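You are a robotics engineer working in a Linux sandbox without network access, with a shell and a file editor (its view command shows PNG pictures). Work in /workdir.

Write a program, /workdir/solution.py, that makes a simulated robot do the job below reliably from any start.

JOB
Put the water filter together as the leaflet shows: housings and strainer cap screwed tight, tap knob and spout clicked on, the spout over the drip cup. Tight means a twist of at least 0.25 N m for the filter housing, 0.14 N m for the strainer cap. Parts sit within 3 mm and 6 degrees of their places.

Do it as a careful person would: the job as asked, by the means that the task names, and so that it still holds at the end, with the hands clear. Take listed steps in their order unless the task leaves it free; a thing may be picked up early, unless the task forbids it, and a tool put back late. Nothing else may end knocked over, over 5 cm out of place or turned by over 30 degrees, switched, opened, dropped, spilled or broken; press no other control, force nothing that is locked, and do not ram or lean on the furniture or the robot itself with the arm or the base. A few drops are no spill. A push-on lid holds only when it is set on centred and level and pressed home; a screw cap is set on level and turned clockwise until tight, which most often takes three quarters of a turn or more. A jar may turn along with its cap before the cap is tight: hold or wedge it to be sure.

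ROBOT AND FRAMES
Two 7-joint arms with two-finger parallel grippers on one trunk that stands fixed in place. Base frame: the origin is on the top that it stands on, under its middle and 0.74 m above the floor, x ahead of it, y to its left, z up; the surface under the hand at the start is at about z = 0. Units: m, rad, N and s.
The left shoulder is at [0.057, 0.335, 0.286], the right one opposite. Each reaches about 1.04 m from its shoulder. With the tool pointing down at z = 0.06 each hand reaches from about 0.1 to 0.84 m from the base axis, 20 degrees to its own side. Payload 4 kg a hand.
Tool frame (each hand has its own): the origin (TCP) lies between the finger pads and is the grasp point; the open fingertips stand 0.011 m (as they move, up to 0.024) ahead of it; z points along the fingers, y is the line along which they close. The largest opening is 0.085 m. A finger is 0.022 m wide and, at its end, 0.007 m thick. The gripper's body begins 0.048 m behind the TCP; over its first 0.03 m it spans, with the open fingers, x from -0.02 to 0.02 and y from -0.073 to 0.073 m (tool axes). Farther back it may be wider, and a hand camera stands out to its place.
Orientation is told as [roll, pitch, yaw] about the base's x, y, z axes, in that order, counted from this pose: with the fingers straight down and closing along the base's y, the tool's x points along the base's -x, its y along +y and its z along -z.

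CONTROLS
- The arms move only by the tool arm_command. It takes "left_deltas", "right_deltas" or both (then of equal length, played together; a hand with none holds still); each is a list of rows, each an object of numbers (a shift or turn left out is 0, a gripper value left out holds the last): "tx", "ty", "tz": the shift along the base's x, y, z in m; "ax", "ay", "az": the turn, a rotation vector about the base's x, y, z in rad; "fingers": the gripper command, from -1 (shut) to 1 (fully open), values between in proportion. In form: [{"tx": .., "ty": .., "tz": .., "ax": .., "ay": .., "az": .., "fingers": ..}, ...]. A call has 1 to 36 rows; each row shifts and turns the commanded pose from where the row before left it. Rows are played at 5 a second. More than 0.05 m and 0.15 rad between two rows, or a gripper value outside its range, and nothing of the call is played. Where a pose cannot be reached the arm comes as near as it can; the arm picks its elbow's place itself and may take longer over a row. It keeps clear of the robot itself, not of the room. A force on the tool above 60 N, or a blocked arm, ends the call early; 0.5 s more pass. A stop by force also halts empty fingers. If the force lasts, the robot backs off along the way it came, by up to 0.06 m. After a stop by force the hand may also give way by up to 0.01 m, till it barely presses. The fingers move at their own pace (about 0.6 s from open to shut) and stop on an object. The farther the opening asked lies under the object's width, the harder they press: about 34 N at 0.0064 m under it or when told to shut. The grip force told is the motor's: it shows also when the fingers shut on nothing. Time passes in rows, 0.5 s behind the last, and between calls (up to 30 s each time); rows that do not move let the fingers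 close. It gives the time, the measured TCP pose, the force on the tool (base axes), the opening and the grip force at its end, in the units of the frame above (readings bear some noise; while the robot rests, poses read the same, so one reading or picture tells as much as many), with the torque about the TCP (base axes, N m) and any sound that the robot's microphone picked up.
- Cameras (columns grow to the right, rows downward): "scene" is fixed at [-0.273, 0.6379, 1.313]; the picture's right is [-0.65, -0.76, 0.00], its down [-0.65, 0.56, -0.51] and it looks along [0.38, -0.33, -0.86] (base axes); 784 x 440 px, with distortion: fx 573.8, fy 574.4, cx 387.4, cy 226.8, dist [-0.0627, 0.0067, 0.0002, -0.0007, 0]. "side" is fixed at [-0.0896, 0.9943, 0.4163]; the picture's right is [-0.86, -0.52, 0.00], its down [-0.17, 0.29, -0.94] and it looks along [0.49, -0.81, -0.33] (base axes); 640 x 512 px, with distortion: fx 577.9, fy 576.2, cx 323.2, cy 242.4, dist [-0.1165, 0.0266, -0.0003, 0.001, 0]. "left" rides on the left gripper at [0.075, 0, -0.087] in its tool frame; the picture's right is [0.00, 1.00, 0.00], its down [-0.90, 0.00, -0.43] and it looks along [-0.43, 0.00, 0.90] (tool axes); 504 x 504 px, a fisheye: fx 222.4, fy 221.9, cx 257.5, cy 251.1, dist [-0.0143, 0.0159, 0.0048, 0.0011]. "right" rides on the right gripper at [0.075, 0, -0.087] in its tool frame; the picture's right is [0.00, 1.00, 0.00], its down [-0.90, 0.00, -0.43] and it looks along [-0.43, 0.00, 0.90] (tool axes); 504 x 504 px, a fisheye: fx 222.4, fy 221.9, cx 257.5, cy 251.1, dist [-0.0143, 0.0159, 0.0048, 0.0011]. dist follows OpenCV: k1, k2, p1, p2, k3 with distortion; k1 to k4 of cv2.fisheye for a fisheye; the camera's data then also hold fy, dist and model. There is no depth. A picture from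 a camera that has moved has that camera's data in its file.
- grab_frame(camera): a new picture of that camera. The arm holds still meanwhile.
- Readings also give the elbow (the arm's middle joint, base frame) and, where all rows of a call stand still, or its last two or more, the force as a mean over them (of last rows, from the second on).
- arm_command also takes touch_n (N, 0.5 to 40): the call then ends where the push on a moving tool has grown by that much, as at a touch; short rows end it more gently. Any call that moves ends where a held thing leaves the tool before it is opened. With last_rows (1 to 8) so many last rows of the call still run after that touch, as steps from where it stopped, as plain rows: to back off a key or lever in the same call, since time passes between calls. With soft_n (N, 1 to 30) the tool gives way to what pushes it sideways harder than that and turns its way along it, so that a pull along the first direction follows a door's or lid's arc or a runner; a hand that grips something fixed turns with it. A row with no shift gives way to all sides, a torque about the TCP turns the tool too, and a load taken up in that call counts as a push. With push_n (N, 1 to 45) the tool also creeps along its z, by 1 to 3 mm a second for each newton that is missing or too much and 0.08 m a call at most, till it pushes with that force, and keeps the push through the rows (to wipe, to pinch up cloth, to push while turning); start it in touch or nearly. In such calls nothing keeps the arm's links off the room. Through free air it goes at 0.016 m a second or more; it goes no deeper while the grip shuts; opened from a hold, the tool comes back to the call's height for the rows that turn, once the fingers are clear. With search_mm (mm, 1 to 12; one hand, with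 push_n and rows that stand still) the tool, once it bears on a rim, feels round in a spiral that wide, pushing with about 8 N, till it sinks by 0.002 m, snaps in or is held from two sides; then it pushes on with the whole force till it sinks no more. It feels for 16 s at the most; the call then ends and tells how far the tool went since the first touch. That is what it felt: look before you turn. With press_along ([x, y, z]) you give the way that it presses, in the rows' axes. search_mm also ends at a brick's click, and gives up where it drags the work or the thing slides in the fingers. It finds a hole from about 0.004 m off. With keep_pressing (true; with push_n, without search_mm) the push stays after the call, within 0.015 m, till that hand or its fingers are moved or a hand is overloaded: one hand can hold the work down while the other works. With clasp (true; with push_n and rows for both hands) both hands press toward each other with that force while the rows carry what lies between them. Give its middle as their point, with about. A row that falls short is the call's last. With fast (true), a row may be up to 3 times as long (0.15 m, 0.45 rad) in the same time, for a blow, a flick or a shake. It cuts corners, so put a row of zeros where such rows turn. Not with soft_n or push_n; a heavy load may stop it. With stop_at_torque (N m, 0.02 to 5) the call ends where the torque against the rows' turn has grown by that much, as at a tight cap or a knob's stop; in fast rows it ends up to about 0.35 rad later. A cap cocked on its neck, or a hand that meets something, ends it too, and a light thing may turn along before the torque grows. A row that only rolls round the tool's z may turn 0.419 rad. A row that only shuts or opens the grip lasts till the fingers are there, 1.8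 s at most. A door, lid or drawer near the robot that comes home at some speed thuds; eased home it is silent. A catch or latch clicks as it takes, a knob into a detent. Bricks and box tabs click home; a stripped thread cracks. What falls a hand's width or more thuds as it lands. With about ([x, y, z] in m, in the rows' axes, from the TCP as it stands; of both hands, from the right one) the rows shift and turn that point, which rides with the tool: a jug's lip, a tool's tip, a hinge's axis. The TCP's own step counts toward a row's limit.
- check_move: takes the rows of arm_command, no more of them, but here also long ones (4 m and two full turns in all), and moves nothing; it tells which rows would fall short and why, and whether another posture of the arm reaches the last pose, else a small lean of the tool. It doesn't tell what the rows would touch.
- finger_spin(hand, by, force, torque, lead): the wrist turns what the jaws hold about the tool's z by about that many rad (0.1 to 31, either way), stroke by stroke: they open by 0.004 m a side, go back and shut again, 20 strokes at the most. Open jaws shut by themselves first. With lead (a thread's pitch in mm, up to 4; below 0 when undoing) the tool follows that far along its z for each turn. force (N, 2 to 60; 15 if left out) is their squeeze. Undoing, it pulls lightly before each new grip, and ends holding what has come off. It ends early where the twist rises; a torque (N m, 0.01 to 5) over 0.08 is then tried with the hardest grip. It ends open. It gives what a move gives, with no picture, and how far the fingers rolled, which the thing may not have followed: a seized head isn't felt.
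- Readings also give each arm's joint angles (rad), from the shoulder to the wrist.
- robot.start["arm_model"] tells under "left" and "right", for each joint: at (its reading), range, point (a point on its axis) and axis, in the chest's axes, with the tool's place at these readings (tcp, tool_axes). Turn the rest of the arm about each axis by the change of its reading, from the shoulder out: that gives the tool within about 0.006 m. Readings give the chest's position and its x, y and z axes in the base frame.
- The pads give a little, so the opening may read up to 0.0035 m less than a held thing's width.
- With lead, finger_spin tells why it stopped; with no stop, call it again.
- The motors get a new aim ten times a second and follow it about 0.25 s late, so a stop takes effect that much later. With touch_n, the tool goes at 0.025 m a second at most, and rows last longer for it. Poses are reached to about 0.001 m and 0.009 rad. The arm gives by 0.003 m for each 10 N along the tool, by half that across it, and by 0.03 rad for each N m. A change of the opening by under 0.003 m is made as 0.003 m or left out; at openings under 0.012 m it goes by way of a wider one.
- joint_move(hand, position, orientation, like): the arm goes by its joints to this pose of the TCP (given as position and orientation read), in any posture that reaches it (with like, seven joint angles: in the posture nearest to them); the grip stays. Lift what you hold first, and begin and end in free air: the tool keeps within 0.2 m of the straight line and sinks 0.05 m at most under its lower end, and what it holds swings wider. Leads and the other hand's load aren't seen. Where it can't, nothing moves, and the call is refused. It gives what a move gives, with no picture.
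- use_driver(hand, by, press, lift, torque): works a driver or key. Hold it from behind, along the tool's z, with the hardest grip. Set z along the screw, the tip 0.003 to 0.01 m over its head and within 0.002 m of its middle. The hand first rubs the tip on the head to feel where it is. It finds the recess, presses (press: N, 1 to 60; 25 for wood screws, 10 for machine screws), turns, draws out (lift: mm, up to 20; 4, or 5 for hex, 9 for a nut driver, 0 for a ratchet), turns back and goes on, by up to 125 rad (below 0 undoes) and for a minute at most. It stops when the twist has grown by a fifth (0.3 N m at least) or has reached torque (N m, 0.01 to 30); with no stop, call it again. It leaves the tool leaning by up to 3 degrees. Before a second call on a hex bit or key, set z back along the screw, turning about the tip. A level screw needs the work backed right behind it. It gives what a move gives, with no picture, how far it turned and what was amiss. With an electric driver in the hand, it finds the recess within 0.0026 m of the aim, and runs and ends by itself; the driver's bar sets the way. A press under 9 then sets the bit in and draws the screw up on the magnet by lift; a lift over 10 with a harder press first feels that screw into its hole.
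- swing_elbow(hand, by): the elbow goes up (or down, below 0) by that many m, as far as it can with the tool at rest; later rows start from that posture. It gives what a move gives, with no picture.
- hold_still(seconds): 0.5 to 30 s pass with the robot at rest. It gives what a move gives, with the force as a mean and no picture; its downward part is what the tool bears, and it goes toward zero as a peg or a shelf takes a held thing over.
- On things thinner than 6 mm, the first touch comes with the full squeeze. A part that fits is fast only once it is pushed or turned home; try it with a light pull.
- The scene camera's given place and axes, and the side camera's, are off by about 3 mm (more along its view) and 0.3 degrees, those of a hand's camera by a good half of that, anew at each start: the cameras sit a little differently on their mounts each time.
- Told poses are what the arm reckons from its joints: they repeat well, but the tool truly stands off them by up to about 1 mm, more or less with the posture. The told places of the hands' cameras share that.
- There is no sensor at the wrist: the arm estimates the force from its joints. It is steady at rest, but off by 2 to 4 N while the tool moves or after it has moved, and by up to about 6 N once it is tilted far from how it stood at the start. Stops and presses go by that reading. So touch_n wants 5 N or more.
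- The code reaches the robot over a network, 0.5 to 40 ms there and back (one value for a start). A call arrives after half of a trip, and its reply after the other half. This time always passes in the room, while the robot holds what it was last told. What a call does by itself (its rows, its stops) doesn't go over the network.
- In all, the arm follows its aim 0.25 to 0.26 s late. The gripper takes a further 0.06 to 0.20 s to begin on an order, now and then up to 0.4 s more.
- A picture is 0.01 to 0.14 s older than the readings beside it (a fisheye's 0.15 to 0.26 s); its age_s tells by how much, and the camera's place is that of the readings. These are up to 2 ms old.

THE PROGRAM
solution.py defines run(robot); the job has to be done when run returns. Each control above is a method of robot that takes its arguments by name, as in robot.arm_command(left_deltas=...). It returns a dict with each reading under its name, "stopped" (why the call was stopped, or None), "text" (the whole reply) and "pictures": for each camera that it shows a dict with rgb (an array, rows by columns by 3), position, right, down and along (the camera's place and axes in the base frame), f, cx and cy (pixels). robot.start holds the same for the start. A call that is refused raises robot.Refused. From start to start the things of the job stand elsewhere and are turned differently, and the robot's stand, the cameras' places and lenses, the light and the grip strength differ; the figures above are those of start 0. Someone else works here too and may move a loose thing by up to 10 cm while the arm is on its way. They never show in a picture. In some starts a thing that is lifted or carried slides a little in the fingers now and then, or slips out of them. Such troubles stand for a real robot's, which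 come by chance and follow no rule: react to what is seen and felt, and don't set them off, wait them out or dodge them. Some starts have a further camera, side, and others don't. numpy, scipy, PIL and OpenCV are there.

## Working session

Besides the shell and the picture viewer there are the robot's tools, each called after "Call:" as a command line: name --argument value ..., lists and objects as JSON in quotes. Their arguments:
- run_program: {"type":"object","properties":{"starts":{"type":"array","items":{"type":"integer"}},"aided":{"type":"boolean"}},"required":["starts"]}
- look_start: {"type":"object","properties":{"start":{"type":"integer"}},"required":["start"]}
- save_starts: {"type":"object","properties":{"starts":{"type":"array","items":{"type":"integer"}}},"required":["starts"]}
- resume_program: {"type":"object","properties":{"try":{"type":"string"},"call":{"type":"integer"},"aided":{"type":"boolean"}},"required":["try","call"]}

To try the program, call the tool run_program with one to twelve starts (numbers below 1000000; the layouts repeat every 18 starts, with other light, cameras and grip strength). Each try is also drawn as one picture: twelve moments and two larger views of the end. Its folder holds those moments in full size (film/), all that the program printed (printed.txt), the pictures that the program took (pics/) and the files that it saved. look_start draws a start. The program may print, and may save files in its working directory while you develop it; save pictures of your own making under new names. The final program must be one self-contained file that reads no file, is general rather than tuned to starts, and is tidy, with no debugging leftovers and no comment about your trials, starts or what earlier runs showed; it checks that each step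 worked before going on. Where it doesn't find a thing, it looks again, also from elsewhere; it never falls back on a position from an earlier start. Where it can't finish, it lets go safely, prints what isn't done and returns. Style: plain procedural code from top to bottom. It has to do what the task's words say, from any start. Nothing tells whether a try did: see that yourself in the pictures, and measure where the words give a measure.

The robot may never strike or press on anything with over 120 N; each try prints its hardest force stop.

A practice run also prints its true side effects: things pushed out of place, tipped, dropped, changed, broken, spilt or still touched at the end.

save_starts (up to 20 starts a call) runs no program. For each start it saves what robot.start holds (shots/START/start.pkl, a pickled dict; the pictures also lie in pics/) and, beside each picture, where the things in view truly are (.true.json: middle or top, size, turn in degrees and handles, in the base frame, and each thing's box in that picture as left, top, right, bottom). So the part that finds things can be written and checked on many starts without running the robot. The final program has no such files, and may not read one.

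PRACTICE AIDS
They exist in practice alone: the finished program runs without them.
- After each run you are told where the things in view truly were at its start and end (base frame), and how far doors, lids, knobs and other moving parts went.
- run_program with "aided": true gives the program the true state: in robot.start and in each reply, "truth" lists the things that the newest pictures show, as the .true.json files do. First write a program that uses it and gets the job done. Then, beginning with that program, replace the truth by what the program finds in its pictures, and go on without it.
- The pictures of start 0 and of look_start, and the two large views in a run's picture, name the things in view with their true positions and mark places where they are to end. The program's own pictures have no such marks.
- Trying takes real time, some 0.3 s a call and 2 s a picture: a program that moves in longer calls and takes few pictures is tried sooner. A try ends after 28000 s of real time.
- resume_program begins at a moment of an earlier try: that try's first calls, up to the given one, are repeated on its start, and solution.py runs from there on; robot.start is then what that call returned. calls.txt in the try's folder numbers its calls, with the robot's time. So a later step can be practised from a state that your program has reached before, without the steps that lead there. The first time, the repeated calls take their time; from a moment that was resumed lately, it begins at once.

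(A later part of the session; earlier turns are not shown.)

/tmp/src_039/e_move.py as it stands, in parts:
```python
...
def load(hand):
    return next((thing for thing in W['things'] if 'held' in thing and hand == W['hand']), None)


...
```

View /workdir/runs/039_start124/film.png

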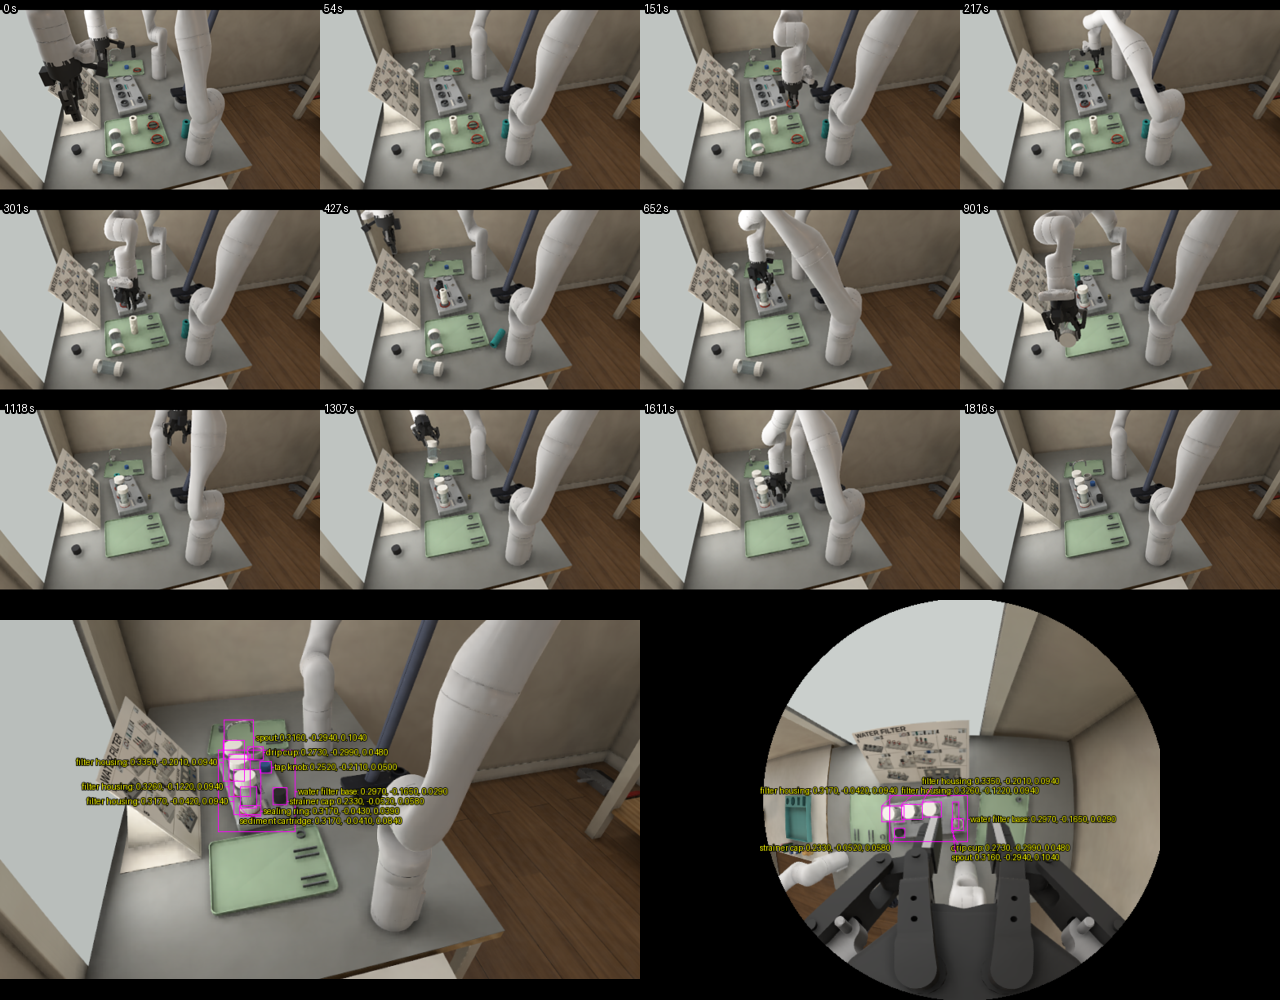

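```bash
cd /workdir; cat > dev/t92.py <<'E'
# runs of looks with nothing but travel between them = searches
import sys,glob,os
run=sys.argv[1]
for d in sorted(glob.glob('/workdir/runs/%s_start*'%run)):
    C=[l.split() for l in open(d+'/calls.txt')]; out=[]; cur=[]; arm=0
    for c in C:
        if c[3]=='grab_frame': cur.append((int(c[0]),float(c[1]))); arm=0
        elif c[3]=='arm_command':
            arm+=1
            if arm>=2:
                if len(cur)>=4: out.append(cur)
                cur=[]
        elif c[3]=='joint_move': pass
    if len(cur)>=4: out.append(cur)
    print(d[-3:],' | '.join('#%d %.0f-%.0fs x%d'%(r[0][0],r[0][1],r[-1][1],len(r)) for r in out))
E
python dev/t92.py 039; sed -n '1,12p' runs/039_start124/calls.txt; cat runs/039_start124/pics/982_left.json | head -c 700
```

```text
113 #6 18-145s x17 | #303 550-604s x6 | #710 1334-1362s x4
114 #6 23-150s x17 | #78 178-224s x6 | #322 618-724s x16 | #645 1245-1283s x8 | #672 1289-1331s x8 | #700 1337-1372s x6 | #925 1698-1721s x4
115 #6 23-152s x17 | #111 236-278s x6 | #302 572-634s x7 | #708 1339-1360s x4
116 #6 17-146s x17 | #84 182-232s x6 | #114 246-353s x17 | #210 417-548s x17 | #540 1062-1098s x5 | #875 1663-1689s x4
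117 #7 18-144s x17 | #109 224-265s x5 | #755 1386-1407s x4
118 #7 19-145s x17 | #137 264-332s x9 | #316 586-642s x8 | #709 1307-1330s x4
119 #6 17-143s x17 | #113 226-268s x6 | #700 1286-1314s x4
120 #6 18-147s x17 | #97 205-231s x5 | #120 245-348s x17 | #287 514-632s x19 | #667 1233-1269s x8 | #693 1275-1318s x8 | #890 1601-1628s x4
121 #7 19-146s x17 | #108 216-262s x6 | #716 1289-1317s x4
122 #6 18-157s x17 | #80 189-238s x6 | #402 791-829s x5 | #688 1296-1318s x4
123 #7 20-147s x17 | #122 244-286s x6 | #695 1267-1296s x4
124 #7 24-143s x17 | #79 173-216s x6 | #218 395-501s x17 | #407 772-889s x17 | #499 963-1077s x17 | #939 1781-1809s x4
1 1.7 s arm_command
2 3.6 s arm_command
3 11.1 s joint_move
4 17.2 s joint_move
5 23.3 s joint_move
6 24.3 s hold_still
7 24.4 s grab_frame
8 26.9 s joint_move
9 27.9 s hold_still
10 27.9 s grab_frame
11 34.8 s joint_move
12 35.8 s hold_still
{"position": [0.3907, -0.0501, 0.3154], "right": [0.9655, -0.2604, -0.0017], "down": [0.0457, 0.1627, 0.9856], "along": [-0.2564, -0.9517, 0.1689], "f": 222.4, "cx": 257.5, "cy": 251.1, "fy": 221.9, "dist": [-0.0143, 0.0159, 0.0048, 0.0011], "model": "fisheye", "age_s": 0.211}
```

```bash
cd /workdir; cat > dev/t93.py <<'E'
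import glob,cv2,numpy as np,os
EV=[(114,322),(116,114),(116,210),(120,120),(120,287),(124,218),(124,407),(124,499)]
rows=[]
for k,n in EV:
    d='/workdir/runs/039_start%d'%k; C={int(l.split()[0]):l.split() for l in open(d+'/calls.txt')}
    P=sorted((int(os.path.basename(f).split('_')[0]),f) for f in glob.glob(d+'/pics/*.png') if 'left' in f or 'right' in f)
    G=[i for i in sorted(C) if C[i][3]=='grab_frame']; P=[p for p in P if p[0]>0]
    if len(P)!=len(G): print('count',k,len(P),len(G)); P=P[-len(G):]
    j=G.index(n); ims=[]
    for i in range(j-1,j+4):
        im=cv2.resize(cv2.imread(P[i][1])[60:444,60:444],(300,300),interpolation=cv2.INTER_AREA)
        cv2.putText(im,'%d #%d %ss'%(k,G[i],C[G[i]][1]),(4,16),0,.55,(0,255,255),2); ims.append(im)
    rows.append(np.hstack(ims)); print(k,' '.join('%s:%s'%(C[i][1],C[i][3][:4]) for i in range(G[j-1],G[j+2]+1) if C[i][3]!='hold_still'))
cv2.imwrite('/workdir/dev/a.png',np.vstack(rows[:4])); cv2.imwrite('/workdir/dev/b.png',np.vstack(rows[4:]))
E
python dev/t93.py
```

```text
114 605.7:grab 606.5:arm_ 609.2:arm_ 610.4:arm_ 611.9:arm_ 613.8:arm_ 614.6:arm_ 617.1:join 618.2:grab 619.8:join 632.3:join 633.4:grab 634.5:arm_ 638.4:join 639.5:grab
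116 231.6:grab 232.6:arm_ 235.1:arm_ 236.1:arm_ 237.1:arm_ 238.1:arm_ 239.8:arm_ 240.5:arm_ 242.9:join 244.9:join 245.9:grab 252.7:join 253.8:grab 260.5:join 261.6:grab
116 402.3:grab 403.1:arm_ 405.6:arm_ 406.6:arm_ 407.7:arm_ 408.7:arm_ 410.5:arm_ 411.3:arm_ 413.6:join 415.7:join 416.7:grab 423.5:join 424.6:grab 431.3:join 432.4:grab
120 231.2:grab 231.9:arm_ 234.7:arm_ 235.8:arm_ 237.3:arm_ 239.0:arm_ 241.0:join 241.7:arm_ 243.6:join 244.6:grab 251.3:join 252.3:grab 259.1:join 260.1:grab
120 496.9:grab 498.7:arm_ 501.2:arm_ 502.1:arm_ 503.9:arm_ 504.9:arm_ 505.7:arm_ 509.4:join 513.1:join 514.1:grab 520.8:join 521.8:grab 528.5:join 529.6:grab
124 380.8:grab 382.5:arm_ 385.2:arm_ 386.4:arm_ 387.9:arm_ 390.0:arm_ 390.8:arm_ 392.0:join 393.7:join 394.8:grab 401.5:join 402.5:grab 406.2:join 410.0:join 411.0:grab
124 757.3:grab 758.1:arm_ 760.8:arm_ 761.7:arm_ 763.4:arm_ 765.3:arm_ 766.0:arm_ 770.9:join 772.0:grab 778.7:join 779.7:grab 786.5:join 787.5:grab
124 950.0:grab 950.8:arm_ 953.3:arm_ 954.4:arm_ 956.4:arm_ 958.7:arm_ 959.4:arm_ 962.1:join 963.2:grab 969.9:join 970.9:grab 977.7:join 978.7:grab
```

View /workdir/dev/a.png

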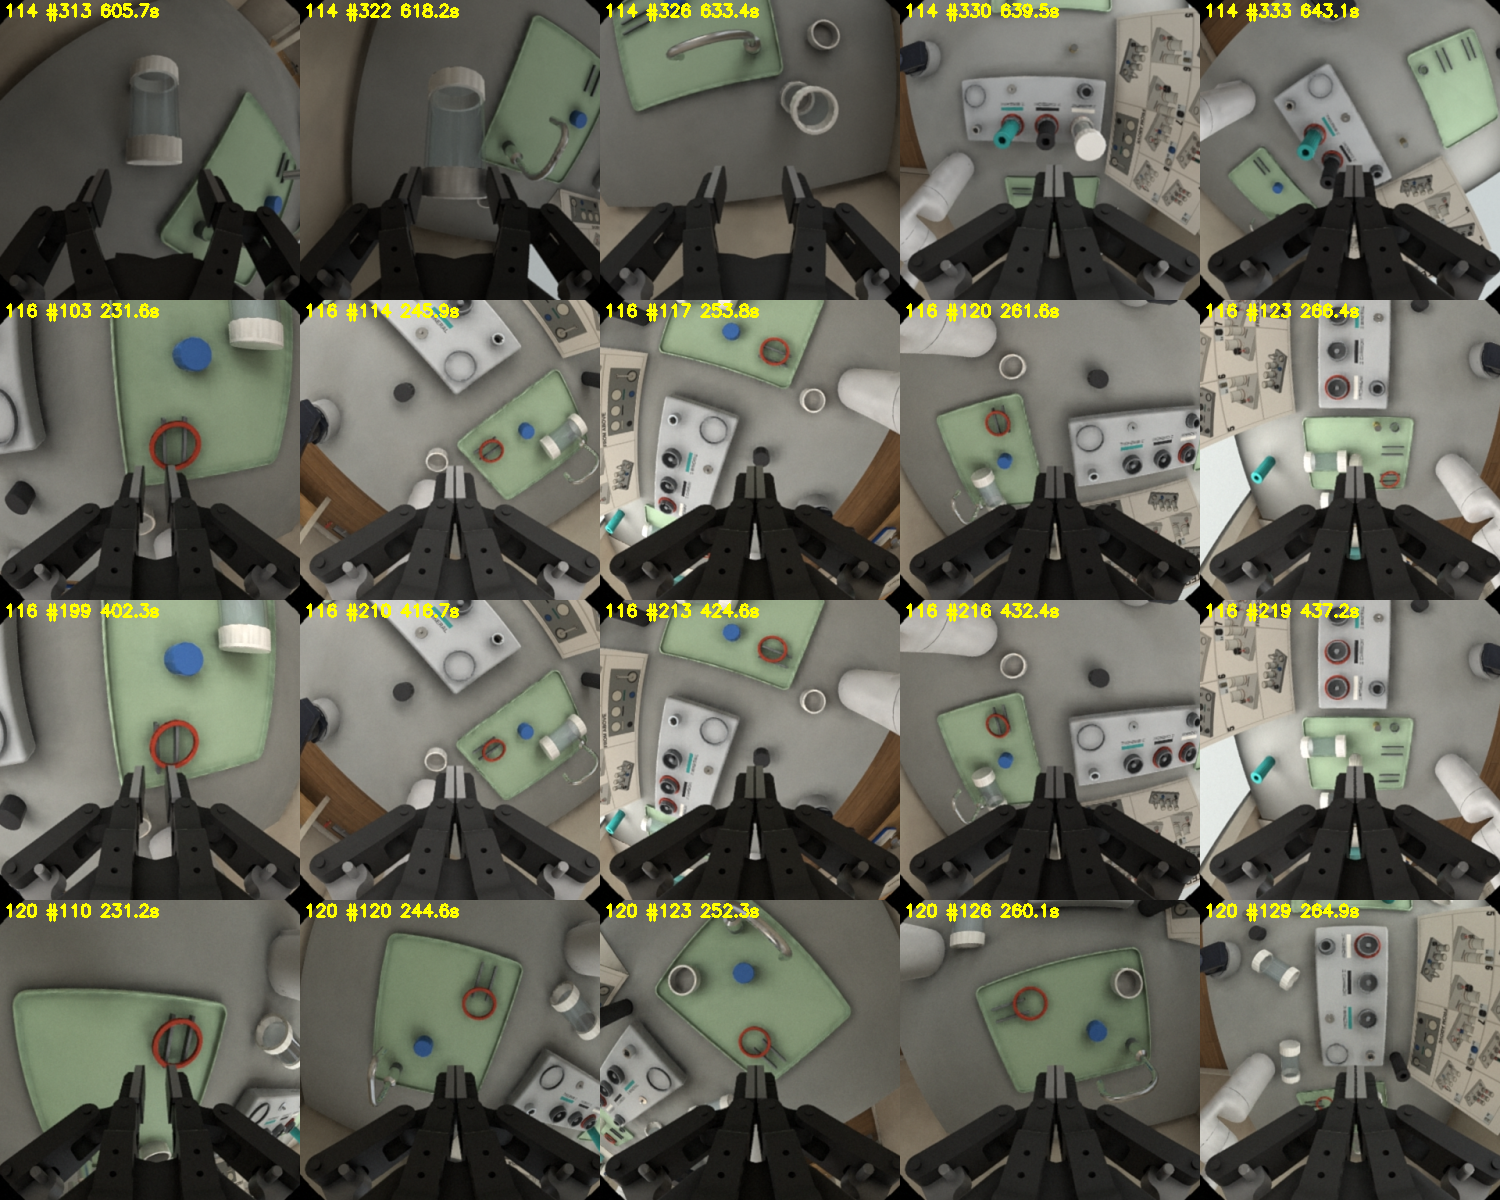

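View /workdir/dev/b.png

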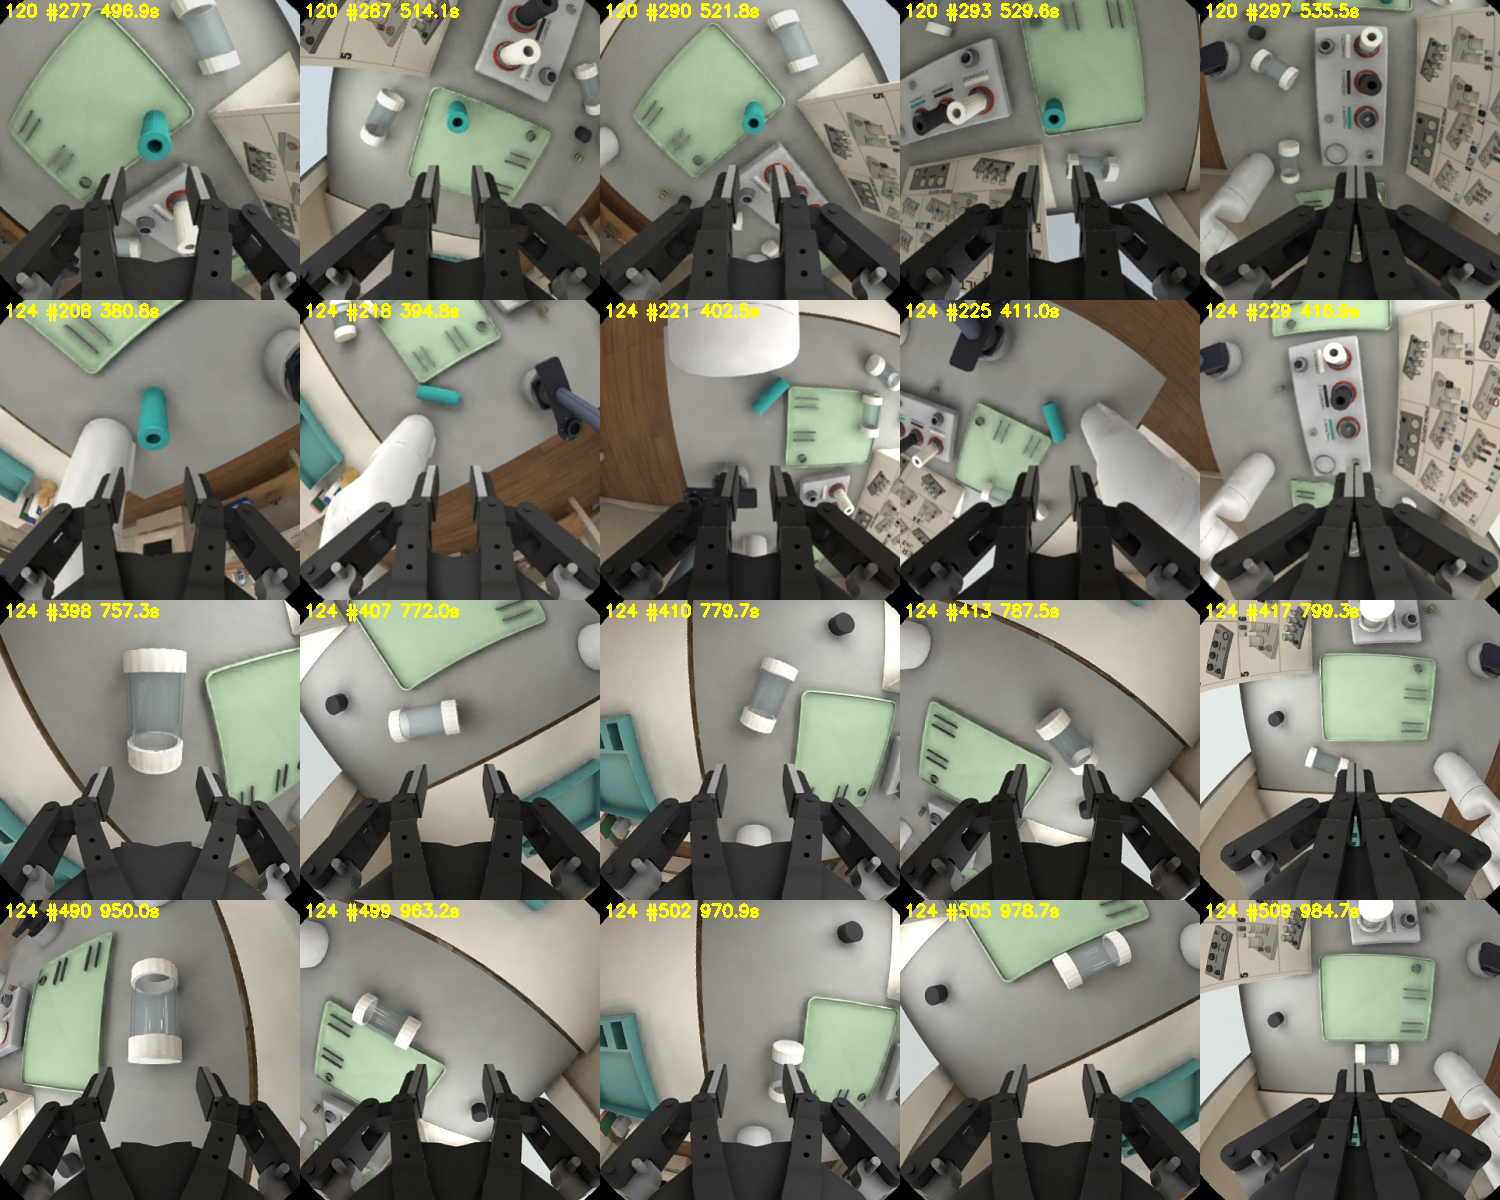

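```bash
cd /workdir; cat > dev/t94.py <<'E'
import numpy as np
# base x y yaw | rings | sediment carbon mineral | housings | cap | knob | cup | spout x y yaw   (mm)
D='''113 343 -141 -90|376 -101 377 -21 377 -182|378 -21 378 -101 377 -182|377 -181 377 -101 378 -21|294 -21|293 -181|303 -270|346 -270 -92
114 295 -162 178|253 -194 413 -202 333 -197|414 -200 335 -198 254 -195|333 -198 413 -201 254 -195|417 -117|257 -111|166 -119|164 -162 179
115 288 -21 90|253 -60 255 -141 255 20|254 -140 253 -61 254 19|254 19 254 -61 254 -141|338 -141|338 19|326 108|284 109 90
116 352 -13 -91|387 27 388 105 385 -54|388 107 387 26 386 -53|388 106 387 26 385 -54|304 107|301 -53|312 -142|354 -145 -89
117 336 -167 91|304 -287 303 -208 301 -127|303 -288 301 -207 301 -127|303 -287 301 -127 302 -207|387 -286|385 -126|372 -37|330 -37 90
118 290 -171 174|326 -209 406 -219 248 -201|406 -218 327 -210 247 -200|326 -209 247 -201 406 -218|415 -134|256 -117|165 -120|161 -162 173
119 335 -142 -88|367 -100 367 -22 372 -180|366 -20 369 -101 370 -181|371 -181 368 -101 366 -21|282 -23|287 -183|301 -273|343 -273 -87
120 343 -140 -90|376 -100 376 -20 376 -180|377 -19 377 -101 377 -181|377 -21 377 -181 377 -101|293 -20|293 -180|305 -271|347 -271 -90
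121 342 -174 -91|379 -56 377 -135 376 -214|378 -55 377 -134 376 -215|376 -215 378 -55 377 -135|294 -54|292 -214|303 -303|345 -305 -90
122 267 -213 74|246 -165 202 -318 223 -242|200 -320 224 -241 245 -164|223 -242 201 -319 246 -165|281 -342|326 -189|341 -99|299 -87 74
123 303 -152 -56|309 -101 265 -34 353 -166|264 -32 309 -100 353 -166|353 -166 265 -33 309 -100|195 -79|283 -213|343 -280|378 -258 -56
124 297 -165 -83|336 -201 317 -43 327 -120|317 -41 326 -122 336 -202|326 -122 317 -42 335 -201|233 -52|252 -211|273 -299|316 -294 -83'''
import sys
if len(sys.argv)>1: D=open(sys.argv[1]).read().strip()
S=np.array([(-120,34),(-40,34),(40,34)])
for l in D.split('\n'):
    g=[np.array(p.split(),float) for p in l.split('|')]; k,x,y,a=g[0]; c,s=np.cos(np.radians(a)),np.sin(np.radians(a))
    loc=lambda p:(p.reshape(-1,2)-(x,y))@np.array([[c,-s],[s,c]])
    near=lambda p:np.linalg.norm(loc(p)[:,None]-S,axis=2).min(0).max()
    e=[near(g[1]),np.linalg.norm(loc(g[2])-S,axis=1).max(),near(g[3])]+[np.linalg.norm(loc(p[:2])-t) for p,t in zip(g[4:],[(-120,-50),(40,-50),(130,-38),(130,3.5)])]
    print(int(k),np.round(e,1),'spout yaw',(g[7][2]-a+180)%360-180)
E
python dev/t94.py; cat > dev/t95.py <<'E'
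import glob,cv2,numpy as np,os,json,sys
# the last picture before the cap / housing covers the seat
sys.path.insert(0,'/workdir/dev')
def crops(k,p,t0,t1,run='039'):
    d='/workdir/runs/%s_start%d'%(run,k); C={int(l.split()[0]):l.split() for l in open(d+'/calls.txt')}
    G=[i for i in sorted(C) if C[i][3]=='grab_frame']
    P=sorted((int(os.path.basename(f).split('_')[0]),f) for f in glob.glob(d+'/pics/*.png') if 'left' in f or 'right' in f); P=[q for q in P if q[0]>0][-len(G):]
    out=[]
    for g,(n,f) in zip(G,P):
        t=float(C[g][1])
        if not t0<t<t1: continue
        j=json.load(open(f[:-4]+'.json')); v=np.array([j['right'],j['down'],j['along']])@(np.array(p)-j['position'])
        if np.linalg.norm(v)>.3: continue
        r=np.hypot(*v[:2]); a=np.arctan2(r,v[2]); u=np.array([j['cx'],j['cy']])+j['f']*a*v[:2]/r
        im=cv2.resize(cv2.getRectSubPix(cv2.imread(f),(110,110),tuple(map(float,u))),(187,187),interpolation=cv2.INTER_CUBIC)
        cv2.putText(im,'%d %.0fs'%(k,t),(3,14),0,.5,(0,255,255),2); out.append(im)
    return out
def sheet(rows,n=8):
    rows=[[r[i] for i in np.unique(np.linspace(0,len(r)-1,n).astype(int))] for r in rows]
    cv2.imwrite('/workdir/dev/a.png',np.vstack([np.hstack(r+[np.zeros_like(r[0])]*(n-len(r))) for r in rows]))
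if __name__=='__main__':
    sheet([crops(113,(.294,-.021,.06),1010,1180),crops(118,(.415,-.134,.06),990,1150),crops(124,(.326,-.122,.1),560,1200)])
E
python dev/t95.py
```

```text
113 [1.  1.  1.  1.  0.  2.2 1.1] spout yaw -2.0
114 [2.  1.4 1.1 0.8 0.4 0.6 1.4] spout yaw 1.0
115 [1.4 1.  0.  0.  0.  1.  0.5] spout yaw 0.0
116 [1.4 0.9 0.5 0.9 0.9 0.4 2.1] spout yaw 2.0
117 [0.7 1.8 1.2 1.1 0.3 0.7 0.2] spout yaw -1.0
118 [1.7 1.3 0.7 0.5 0.6 0.5 1.3] spout yaw -1.0
119 [2.5 1.5 1.2 1.4 0.9 0.6 1.2] spout yaw 1.0
120 [1.  1.  1.  0.  0.  1.  1.1] spout yaw 0.0
121 [1.7 0.8 0.8 0.9 1.1 1.3 2. ] spout yaw 1.0
122 [1.2 1.6 0.7 1.  0.7 1.7 0.5] spout yaw 0.0
123 [1.2 1.5 1.  1.6 0.9 1.6 0.6] spout yaw 0.0
124 [1.6 1.5 0.9 0.3 0.3 2.2 0.5] spout yaw 0.0
```

View /workdir/dev/a.png

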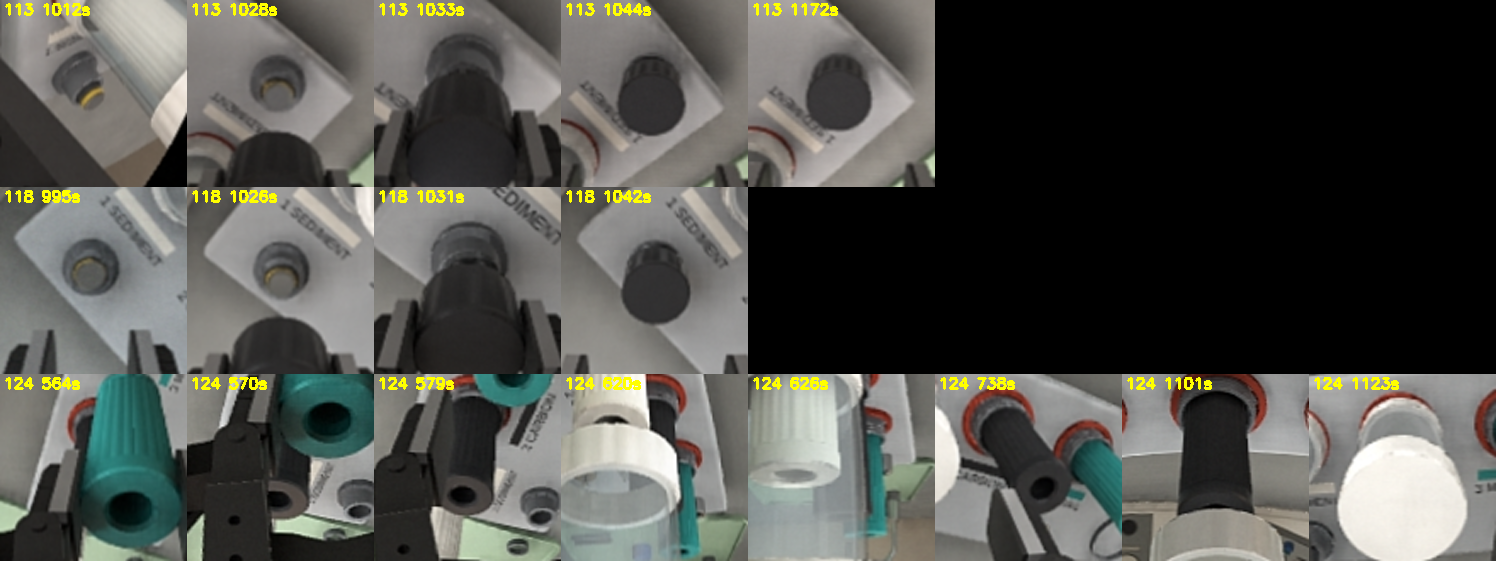

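```bash
cd /workdir; cmp solution.py dev/clean_039.py
```

```text
(no output)
```

Call:
run_program --starts '[125,126,127,128,129,130]'

```text
start 125: the program ran to its end; ended at 1490 s after 800 calls; force stops 0; side effects: none; picture: runs/040_start125/film.png
truly, at the start (base frame, m): water filter base middle [0.254, -0.192, 0.029], turned 100.0 degrees; sealing ring middle [0.2, 0.21, 0.015], turned -90.0 degrees; sediment cartridge middle [0.305, 0.105, 0.052], turned 75.0 degrees; sealing ring middle [0.2, 0.122, 0.015], turned -90.0 degrees; carbon cartridge middle [0.05, -0.603, 0.048], turned -119.0 degrees; sealing ring middle [0.2, -0.465, 0.015], turned -90.0 degrees; mineral cartridge middle [0.068, 0.048, 0.048], turned -93.0 degrees; mesh strainer middle [0.058, -0.129, 0.016], turned 74.0 degrees; drip cup middle [0.1, -0.431, 0.012], turned -22.0 degrees; filter housing middle [0.49, 0.16, 0.027], turned -125.0 degrees; filter housing middle [0.374, 0.064, 0.031], turned 179.0 degrees; filter housing middle [0.547, -0.534, 0.027], turned 95.0 degrees; strainer cap middle [0.307, 0.331, 0.015], turned -50.0 degrees; spout middle [0.353, -0.58, 0.071], turned -90.0 degrees; tap knob middle [0.261, -0.551, 0.015], turned -4.0 degrees; water filter leaflet middle [0.542, -0.19, 0.133], turned -90.0 degrees
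truly, at the end (base frame, m): water filter base middle [0.253, -0.193, 0.029], turned 100.0 degrees; sealing ring middle [0.226, -0.238, 0.038], turned 91.0 degrees; sediment cartridge middle [0.241, -0.318, 0.084], turned 155.0 degrees; sealing ring middle [0.241, -0.317, 0.038], turned 30.0 degrees; carbon cartridge middle [0.225, -0.238, 0.084], turned 1.0 degrees; sealing ring middle [0.212, -0.16, 0.038], turned -125.0 degrees; mineral cartridge middle [0.212, -0.16, 0.084], turned -123.0 degrees; drip cup middle [0.267, -0.058, 0.048], turned 161.0 degrees; filter housing middle [0.226, -0.238, 0.094], turned 23.0 degrees; filter housing middle [0.24, -0.317, 0.094], turned -10.0 degrees; filter housing middle [0.213, -0.159, 0.094], turned 139.0 degrees; strainer cap middle [0.323, -0.302, 0.058], turned 27.0 degrees; spout middle [0.226, -0.065, 0.104], turned 101.0 degrees; tap knob middle [0.295, -0.145, 0.05], turned -174.0 degrees
The water filter is put together.

start 126: the program ran to its end; ended at 1476 s after 759 calls; force stops 0; side effects: none; picture: runs/040_start126/film.png
truly, at the start (base frame, m): water filter base middle [0.334, 0.061, 0.029], turned -79.0 degrees; sealing ring middle [0.25, 0.46, 0.015], turned -90.0 degrees; sediment cartridge middle [0.382, 0.346, 0.052], turned -55.0 degrees; sealing ring middle [0.25, 0.372, 0.015], turned -90.0 degrees; carbon cartridge middle [0.413, -0.25, 0.052], turned 2.0 degrees; sealing ring middle [0.228, -0.208, 0.015], turned -85.0 degrees; mineral cartridge middle [0.4, 0.455, 0.052], turned -56.0 degrees; mesh strainer middle [0.392, 0.526, 0.016], turned -93.0 degrees; drip cup middle [0.55, -0.222, 0.012], turned 90.0 degrees; filter housing middle [0.586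, 0.382, 0.027], turned -34.0 degrees; filter housing middle [0.138, 0.477, 0.027], turned -111.0 degrees; filter housing middle [0.383, -0.453, 0.027], turned -33.0 degrees; strainer cap middle [0.179, 0.16, 0.015], turned 72.0 degrees; spout middle [0.389, -0.31, 0.071], turned -85.0 degrees; tap knob middle [0.366, -0.262, 0.015], turned 9.0 degrees; water filter leaflet middle [0.603, 0.064, 0.133], turned -89.0 degrees
truly, at the end (base frame, m): water filter base middle [0.334, 0.061, 0.029], turned -79.0 degrees; sealing ring middle [0.375, 0.028, 0.038], turned -80.0 degrees; sediment cartridge middle [0.345, 0.185, 0.084], turned -85.0 degrees; sealing ring middle [0.347, 0.186, 0.039], turned -19.0 degrees; carbon cartridge middle [0.361, 0.107, 0.084], turned -18.0 degrees; sealing ring middle [0.361, 0.108, 0.038], turned -150.0 degrees; mineral cartridge middle [0.376, 0.027, 0.084], turned -115.0 degrees; mesh strainer middle [0.263, 0.17, 0.052], turned 108.0 degrees; drip cup middle [0.322, -0.073, 0.048], turned 160.0 degrees; filter housing middle [0.361, 0.107, 0.094], turned -52.0 degrees; filter housing middle [0.375, 0.028, 0.094], turned -47.0 degrees; filter housing middle [0.346, 0.186, 0.094], turned -32.0 degrees; strainer cap middle [0.263, 0.17, 0.058], turned 168.0 degrees; spout middle [0.363, -0.066, 0.104], turned -78.0 degrees; tap knob middle [0.293, 0.013, 0.05], turned 60.0 degrees
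The water filter is put together.

start 127: the program ran to its end; ended at 1416 s after 754 calls; force stops 0; side effects: none; picture: runs/040_start127/film.png
truly, at the start (base frame, m): water filter base middle [0.35, 0.067, 0.029], turned -92.0 degrees; sealing ring middle [0.248, 0.452, 0.015], turned -93.0 degrees; sediment cartridge middle [0.312, 0.388, 0.052], turned 48.0 degrees; sealing ring middle [0.243, 0.364, 0.015], turned -93.0 degrees; carbon cartridge middle [0.285, -0.382, 0.052], turned 104.0 degrees; sealing ring middle [0.256, -0.239, 0.015], turned -89.0 degrees; mineral cartridge middle [0.19, 0.547, 0.048], turned 38.0 degrees; mesh strainer middle [0.173, 0.455, 0.008], turned -114.0 degrees; drip cup middle [0.176, -0.005, 0.012], turned -17.0 degrees; filter housing middle [0.295, 0.579, 0.027], turned 141.0 degrees; filter housing middle [0.58, 0.353, 0.027], turned 75.0 degrees; filter housing middle [0.153, -0.177, 0.027], turned -89.0 degrees; strainer cap middle [0.176, 0.138, 0.015], turned -67.0 degrees; spout middle [0.411, -0.351, 0.071], turned -89.0 degrees; tap knob middle [0.328, -0.282, 0.015], turned 17.0 degrees; water filter leaflet middle [0.592, 0.06, 0.133], turned -90.0 degrees
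truly, at the end (base frame, m): water filter base middle [0.35, 0.068, 0.029], turned -92.0 degrees; sealing ring middle [0.382, 0.026, 0.038], turned -85.0 degrees; sediment cartridge middle [0.388, 0.187, 0.084], turned 17.0 degrees; sealing ring middle [0.387, 0.186, 0.039], turned -46.0 degrees; carbon cartridge middle [0.386, 0.107, 0.084], turned 162.0 degrees; sealing ring middle [0.385, 0.107, 0.038], turned -102.0 degrees; mineral cartridge middle [0.383, 0.027, 0.084], turned -63.0 degrees; mesh strainer middle [0.304, 0.188, 0.052], turned -108.0 degrees; drip cup middle [0.309, -0.061, 0.048], turned -79.0 degrees; filter housing middle [0.383, 0.027, 0.094], turned 177.0 degrees; filter housing middle [0.387, 0.186, 0.094], turned 93.0 degrees; filter housing middle [0.385, 0.107, 0.094], turned -158.0 degrees; strainer cap middle [0.303, 0.189, 0.058], turned -108.0 degrees; spout middle [0.351, -0.062, 0.104], turned -92.0 degrees; tap knob middle [0.299, 0.029, 0.05], turned 106.0 degrees
The water filter is put together.

start 128: the program ran to its end; ended at 1382 s after 731 calls; force stops 0; side effects: none; picture: runs/040_start128/film.png
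truly, at the start (base frame, m): water filter base middle [0.342, -0.14, 0.029], turned -90.0 degrees; sealing ring middle [0.25, 0.26, 0.015], turned -90.0 degrees; sediment cartridge middle [0.359, 0.172, 0.052], turned 175.0 degrees; sealing ring middle [0.25, 0.172, 0.015], turned -90.0 degrees; carbon cartridge middle [0.261, -0.502, 0.052], turned 32.0 degrees; sealing ring middle [0.25, -0.415, 0.015], turned -90.0 degrees; mineral cartridge middle [0.314, 0.349, 0.048], turned 74.0 degrees; mesh strainer middle [0.326, 0.118, 0.02], turned 24.0 degrees; drip cup middle [0.159, -0.601, 0.012], turned -8.0 degrees; filter housing middle [0.533, 0.216, 0.027], turned -101.0 degrees; filter housing middle [0.199, -0.027, 0.027], turned -103.0 degrees; filter housing middle [0.174, -0.223, 0.027], turned 111.0 degrees; strainer cap middle [0.582, 0.334, 0.015], turned 52.0 degrees; spout middle [0.403, -0.53, 0.071], turned -90.0 degrees; tap knob middle [0.333, -0.411, 0.015], turned -100.0 degrees; water filter leaflet middle [0.604, -0.091, 0.133], turned -91.0 degrees
truly, at the end (base frame, m): water filter base middle [0.342, -0.14, 0.029], turned -90.0 degrees; sealing ring middle [0.376, -0.1, 0.038], turned -81.0 degrees; sediment cartridge middle [0.377, -0.021, 0.084], turned 154.0 degrees; sealing ring middle [0.376, -0.021, 0.038], turned -68.0 degrees; carbon cartridge middle [0.375, -0.1, 0.084], turned 112.0 degrees; mineral cartridge middle [0.376, -0.18, 0.084], turned -27.0 degrees; mesh strainer middle [0.292, -0.02, 0.052], turned 7.0 degrees; drip cup middle [0.304, -0.27, 0.048], turned 72.0 degrees; filter housing middle [0.376, -0.181, 0.094], turned -107.0 degrees; filter housing middle [0.376, -0.101, 0.094], turned -170.0 degrees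; filter housing middle [0.376, -0.021, 0.094], turned 151.0 degrees; strainer cap middle [0.292, -0.02, 0.058], turned -88.0 degrees; spout middle [0.346, -0.271, 0.104], turned -90.0 degrees; tap knob middle [0.292, -0.18, 0.05], turned 50.0 degrees
The water filter is put together.

start 129: the program ran to its end; ended at 1219 s after 681 calls; force stops 0; side effects: none; picture: runs/040_start129/film.png
truly, at the start (base frame, m): water filter base middle [0.343, -0.148, 0.029], turned -87.0 degrees; sealing ring middle [0.242, 0.25, 0.015], turned -88.0 degrees; sediment cartridge middle [0.343, 0.197, 0.052], turned -175.0 degrees; sealing ring middle [0.245, 0.162, 0.015], turned -88.0 degrees; carbon cartridge middle [0.202, -0.227, 0.048], turned -155.0 degrees; sealing ring middle [0.25, -0.415, 0.015], turned -90.0 degrees; mineral cartridge middle [0.174, -0.12, 0.048], turned -4.0 degrees; mesh strainer middle [0.454, 0.096, 0.02], turned -42.0 degrees; drip cup middle [0.299, -0.541, 0.016], turned -115.0 degrees; filter housing middle [0.211, 0.367, 0.027], turned -34.0 degrees; filter housing middle [0.384, 0.37, 0.027], turned -1.0 degrees; filter housing middle [0.31, -0.665, 0.027], turned -14.0 degrees; strainer cap middle [0.406, 0.257, 0.019], turned -25.0 degrees; spout middle [0.403, -0.53, 0.071], turned -90.0 degrees; tap knob middle [0.371, -0.467, 0.015], turned 4.0 degrees; cartridge tray middle [0.337, 0.183, 0.006], turned -88.0 degrees
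truly, at the end (base frame, m): water filter base middle [0.343, -0.149, 0.029], turned -87.0 degrees; sealing ring middle [0.374, -0.107, 0.039], turned 153.0 degrees; sediment cartridge middle [0.372, -0.029, 0.084], turned 167.0 degrees; sealing ring middle [0.371, -0.027, 0.039], turned 91.0 degrees; carbon cartridge middle [0.376, -0.107, 0.084], turned -132.0 degrees; sealing ring middle [0.379, -0.187, 0.038], turned -123.0 degrees; mineral cartridge middle [0.379, -0.187, 0.084], turned 18.0 degrees; mesh strainer middle [0.288, -0.031, 0.052], turned -51.0 degrees; drip cup middle [0.313, -0.282, 0.048], turned -32.0 degrees; filter housing middle [0.375, -0.108, 0.094], turned -154.0 degrees; filter housing middle [0.372, -0.028, 0.094], turned 96.0 degrees; filter housing middle [0.379, -0.188, 0.094], turned -99.0 degrees; strainer cap middle [0.288, -0.032, 0.058], turned -87.0 degrees; spout middle [0.354, -0.279, 0.104], turned -86.0 degrees; tap knob middle [0.295, -0.192, 0.05], turned 87.0 degrees
The water filter is put together.

start 130: the program ran to its end; ended at 1652 s after 883 calls; force stops 0; side effects: none; picture: runs/040_start130/film.png
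truly, at the start (base frame, m): water filter base middle [0.287, -0.172, 0.029], turned -88.0 degrees; sealing ring middle [0.193, 0.249, 0.015], turned -91.0 degrees; sediment cartridge middle [0.284, 0.172, 0.052], turned -91.0 degrees; sealing ring middle [0.191, 0.161, 0.015], turned -91.0 degrees; carbon cartridge middle [0.213, -0.635, 0.052], turned 150.0 degrees; sealing ring middle [0.175, -0.502, 0.015], turned -87.0 degrees; mineral cartridge middle [0.108, -0.032, 0.048], turned 41.0 degrees; mesh strainer middle [0.521, 0.227, 0.016], turned 33.0 degrees; drip cup middle [0.557, -0.558, 0.012], turned 136.0 degrees; filter housing middle [0.282, 0.347, 0.027], turned 170.0 degrees; filter housing middle [0.323, 0.256, 0.031], turned 153.0 degrees; filter housing middle [0.357, -0.541, 0.031], turned -171.0 degrees; strainer cap middle [0.162, -0.123, 0.015], turned 49.0 degrees; spout middle [0.334, -0.608, 0.071], turned -87.0 degrees; tap knob middle [0.263, -0.508, 0.015], turned -161.0 degrees; water filter leaflet middle [0.516, -0.204, 0.133], turned -89.0 degrees
truly, at the end (base frame, m): water filter base middle [0.288, -0.172, 0.029], turned -89.0 degrees; sediment cartridge middle [0.319, -0.051, 0.084], turned -109.0 degrees; sealing ring middle [0.318, -0.051, 0.039], turned -67.0 degrees; carbon cartridge middle [0.321, -0.131, 0.084], turned -129.0 degrees; sealing ring middle [0.324, -0.212, 0.038], turned -34.0 degrees; mineral cartridge middle [0.323, -0.211, 0.084], turned 71.0 degrees; drip cup middle [0.252, -0.302, 0.048], turned -163.0 degrees; filter housing middle [0.319, -0.051, 0.094], turned 160.0 degrees; filter housing middle [0.321, -0.131, 0.094], turned -60.0 degrees; filter housing middle [0.323, -0.211, 0.094],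 turned -39.0 degrees; strainer cap middle [0.235, -0.053, 0.058], turned -59.0 degrees; spout middle [0.295, -0.301, 0.104], turned -89.0 degrees; tap knob middle [0.239, -0.213, 0.05], turned -40.0 degrees
The water filter is put together.
```

```bash
cd /workdir; cat > /tmp/e40.txt <<'E'
125 253 -193 100|226 -238 241 -317 212 -160|241 -318 225 -238 212 -160|226 -238 240 -317 213 -159|323 -302|295 -145|267 -58|226 -65 101
126 334 61 -79|375 28 347 186 361 108|345 185 361 107 376 27|361 107 375 28 346 186|263 170|293 13|322 -73|363 -66 -78
127 350 68 -92|382 26 387 186 385 107|388 187 386 107 383 27|383 27 387 186 385 107|303 189|299 29|309 -61|351 -62 -92
128 342 -140 -90|376 -100 376 -21 376 -180|377 -21 375 -100 376 -180|376 -181 376 -101 376 -21|292 -20|292 -180|304 -270|346 -271 -90
129 343 -149 -87|374 -107 371 -27 379 -187|372 -29 376 -107 379 -187|375 -108 372 -28 379 -188|288 -32|295 -192|313 -282|354 -279 -86
130 288 -172 -89|318 -51 324 -212 321 -131|319 -51 321 -131 323 -211|319 -51 321 -131 323 -211|235 -53|239 -213|252 -302|295 -301 -89
E
echo "(rings not listed in 128 and 130 are filled in with their socket's place; checked by picture)"; python dev/t94.py /tmp/e40.txt; python dev/t92.py 040; python - <<'E'
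import sys; sys.path.insert(0,'/workdir/dev')
from t95 import *
sheet([crops(125,(.323,-.302,.06),1050,1260,'040'),crops(130,(.235,-.053,.06),1230,1420,'040'),crops(128,(.376,-.18,.04),700,1382,'040'),crops(130,(.321,-.131,.04),700,1652,'040')])
E
```

```text
(rings not listed in 128 and 130 are filled in with their socket's place; checked by picture)
125 [0.8 1.5 0.7 0.5 0.3 0.9 1.1] spout yaw 1.0
126 [2.6 1.6 1.7 1.2 0.9 1.  0.8] spout yaw 1.0
127 [1.4 0.7 1.4 1.4 0.9 1.6 2. ] spout yaw 0.0
128 [1.  1.4 1.  0.  0.  0.  1.1] spout yaw 0.0
129 [0.9 2.1 1.5 1.2 0.5 1.7 0.8] spout yaw 1.0
130 [1.9 1.  1.  0.9 0.3 0.7 1.5] spout yaw 0.0
125 #7 19-159s x17 | #117 250-362s x17 | #248 471-512s x5 | #789 1461-1483s x4
126 #6 22-153s x17 | #81 185-228s x6 | #748 1443-1470s x4
127 #6 22-154s x17 | #97 212-254s x6 | #743 1383-1409s x4
128 #6 24-151s x17 | #107 221-266s x6 | #720 1347-1375s x4
129 #7 19-144s x17 | #110 222-268s x6 | #670 1184-1212s x4
130 #6 18-146s x17 | #259 452-497s x6 | #447 851-888s x5 | #872 1616-1645s x4
```

View /workdir/dev/a.png

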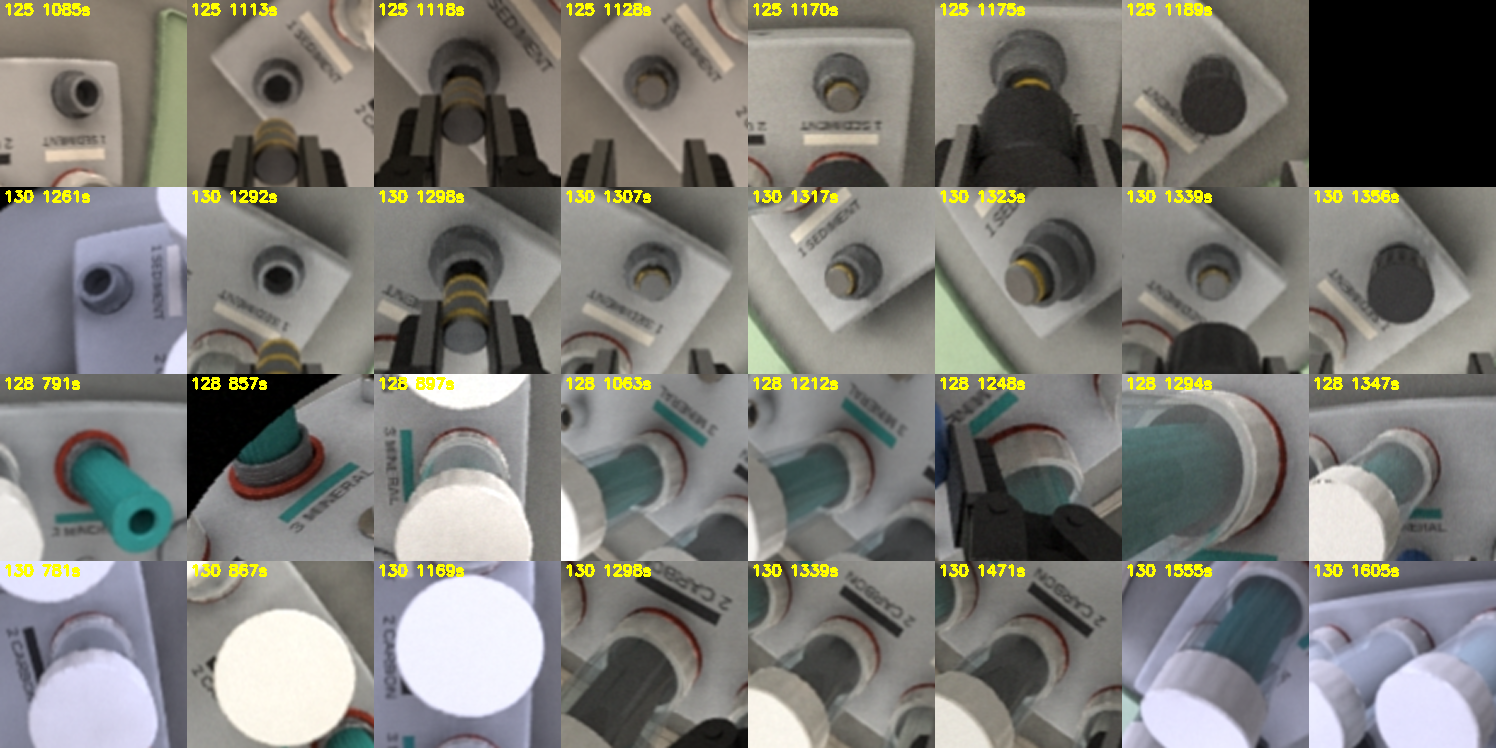

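```bash
cd /workdir; sed -e "s/^EV=.*/EV=[(125,117)]/; s/039_start/040_start/; s/; cv2.imwrite('\/workdir\/dev\/b.png'.*//" dev/t93.py > dev/t96.py; python dev/t96.py; cmp solution.py dev/clean_039.py && cmp solution.py runs/040_start130/solution.py && echo "final file = tested file"; cat runs/0{39,40}_start*/printed.txt | sort | uniq -c
```

```text
125 232.2:grab 233.0:arm_ 234.7:arm_ 237.0:arm_ 238.7:arm_ 239.9:arm_ 240.6:arm_ 243.2:join 248.8:join 249.9:grab 256.8:join 257.9:grab 264.6:join 265.7:grab
final file = tested file
     18 The water filter is put together.
```

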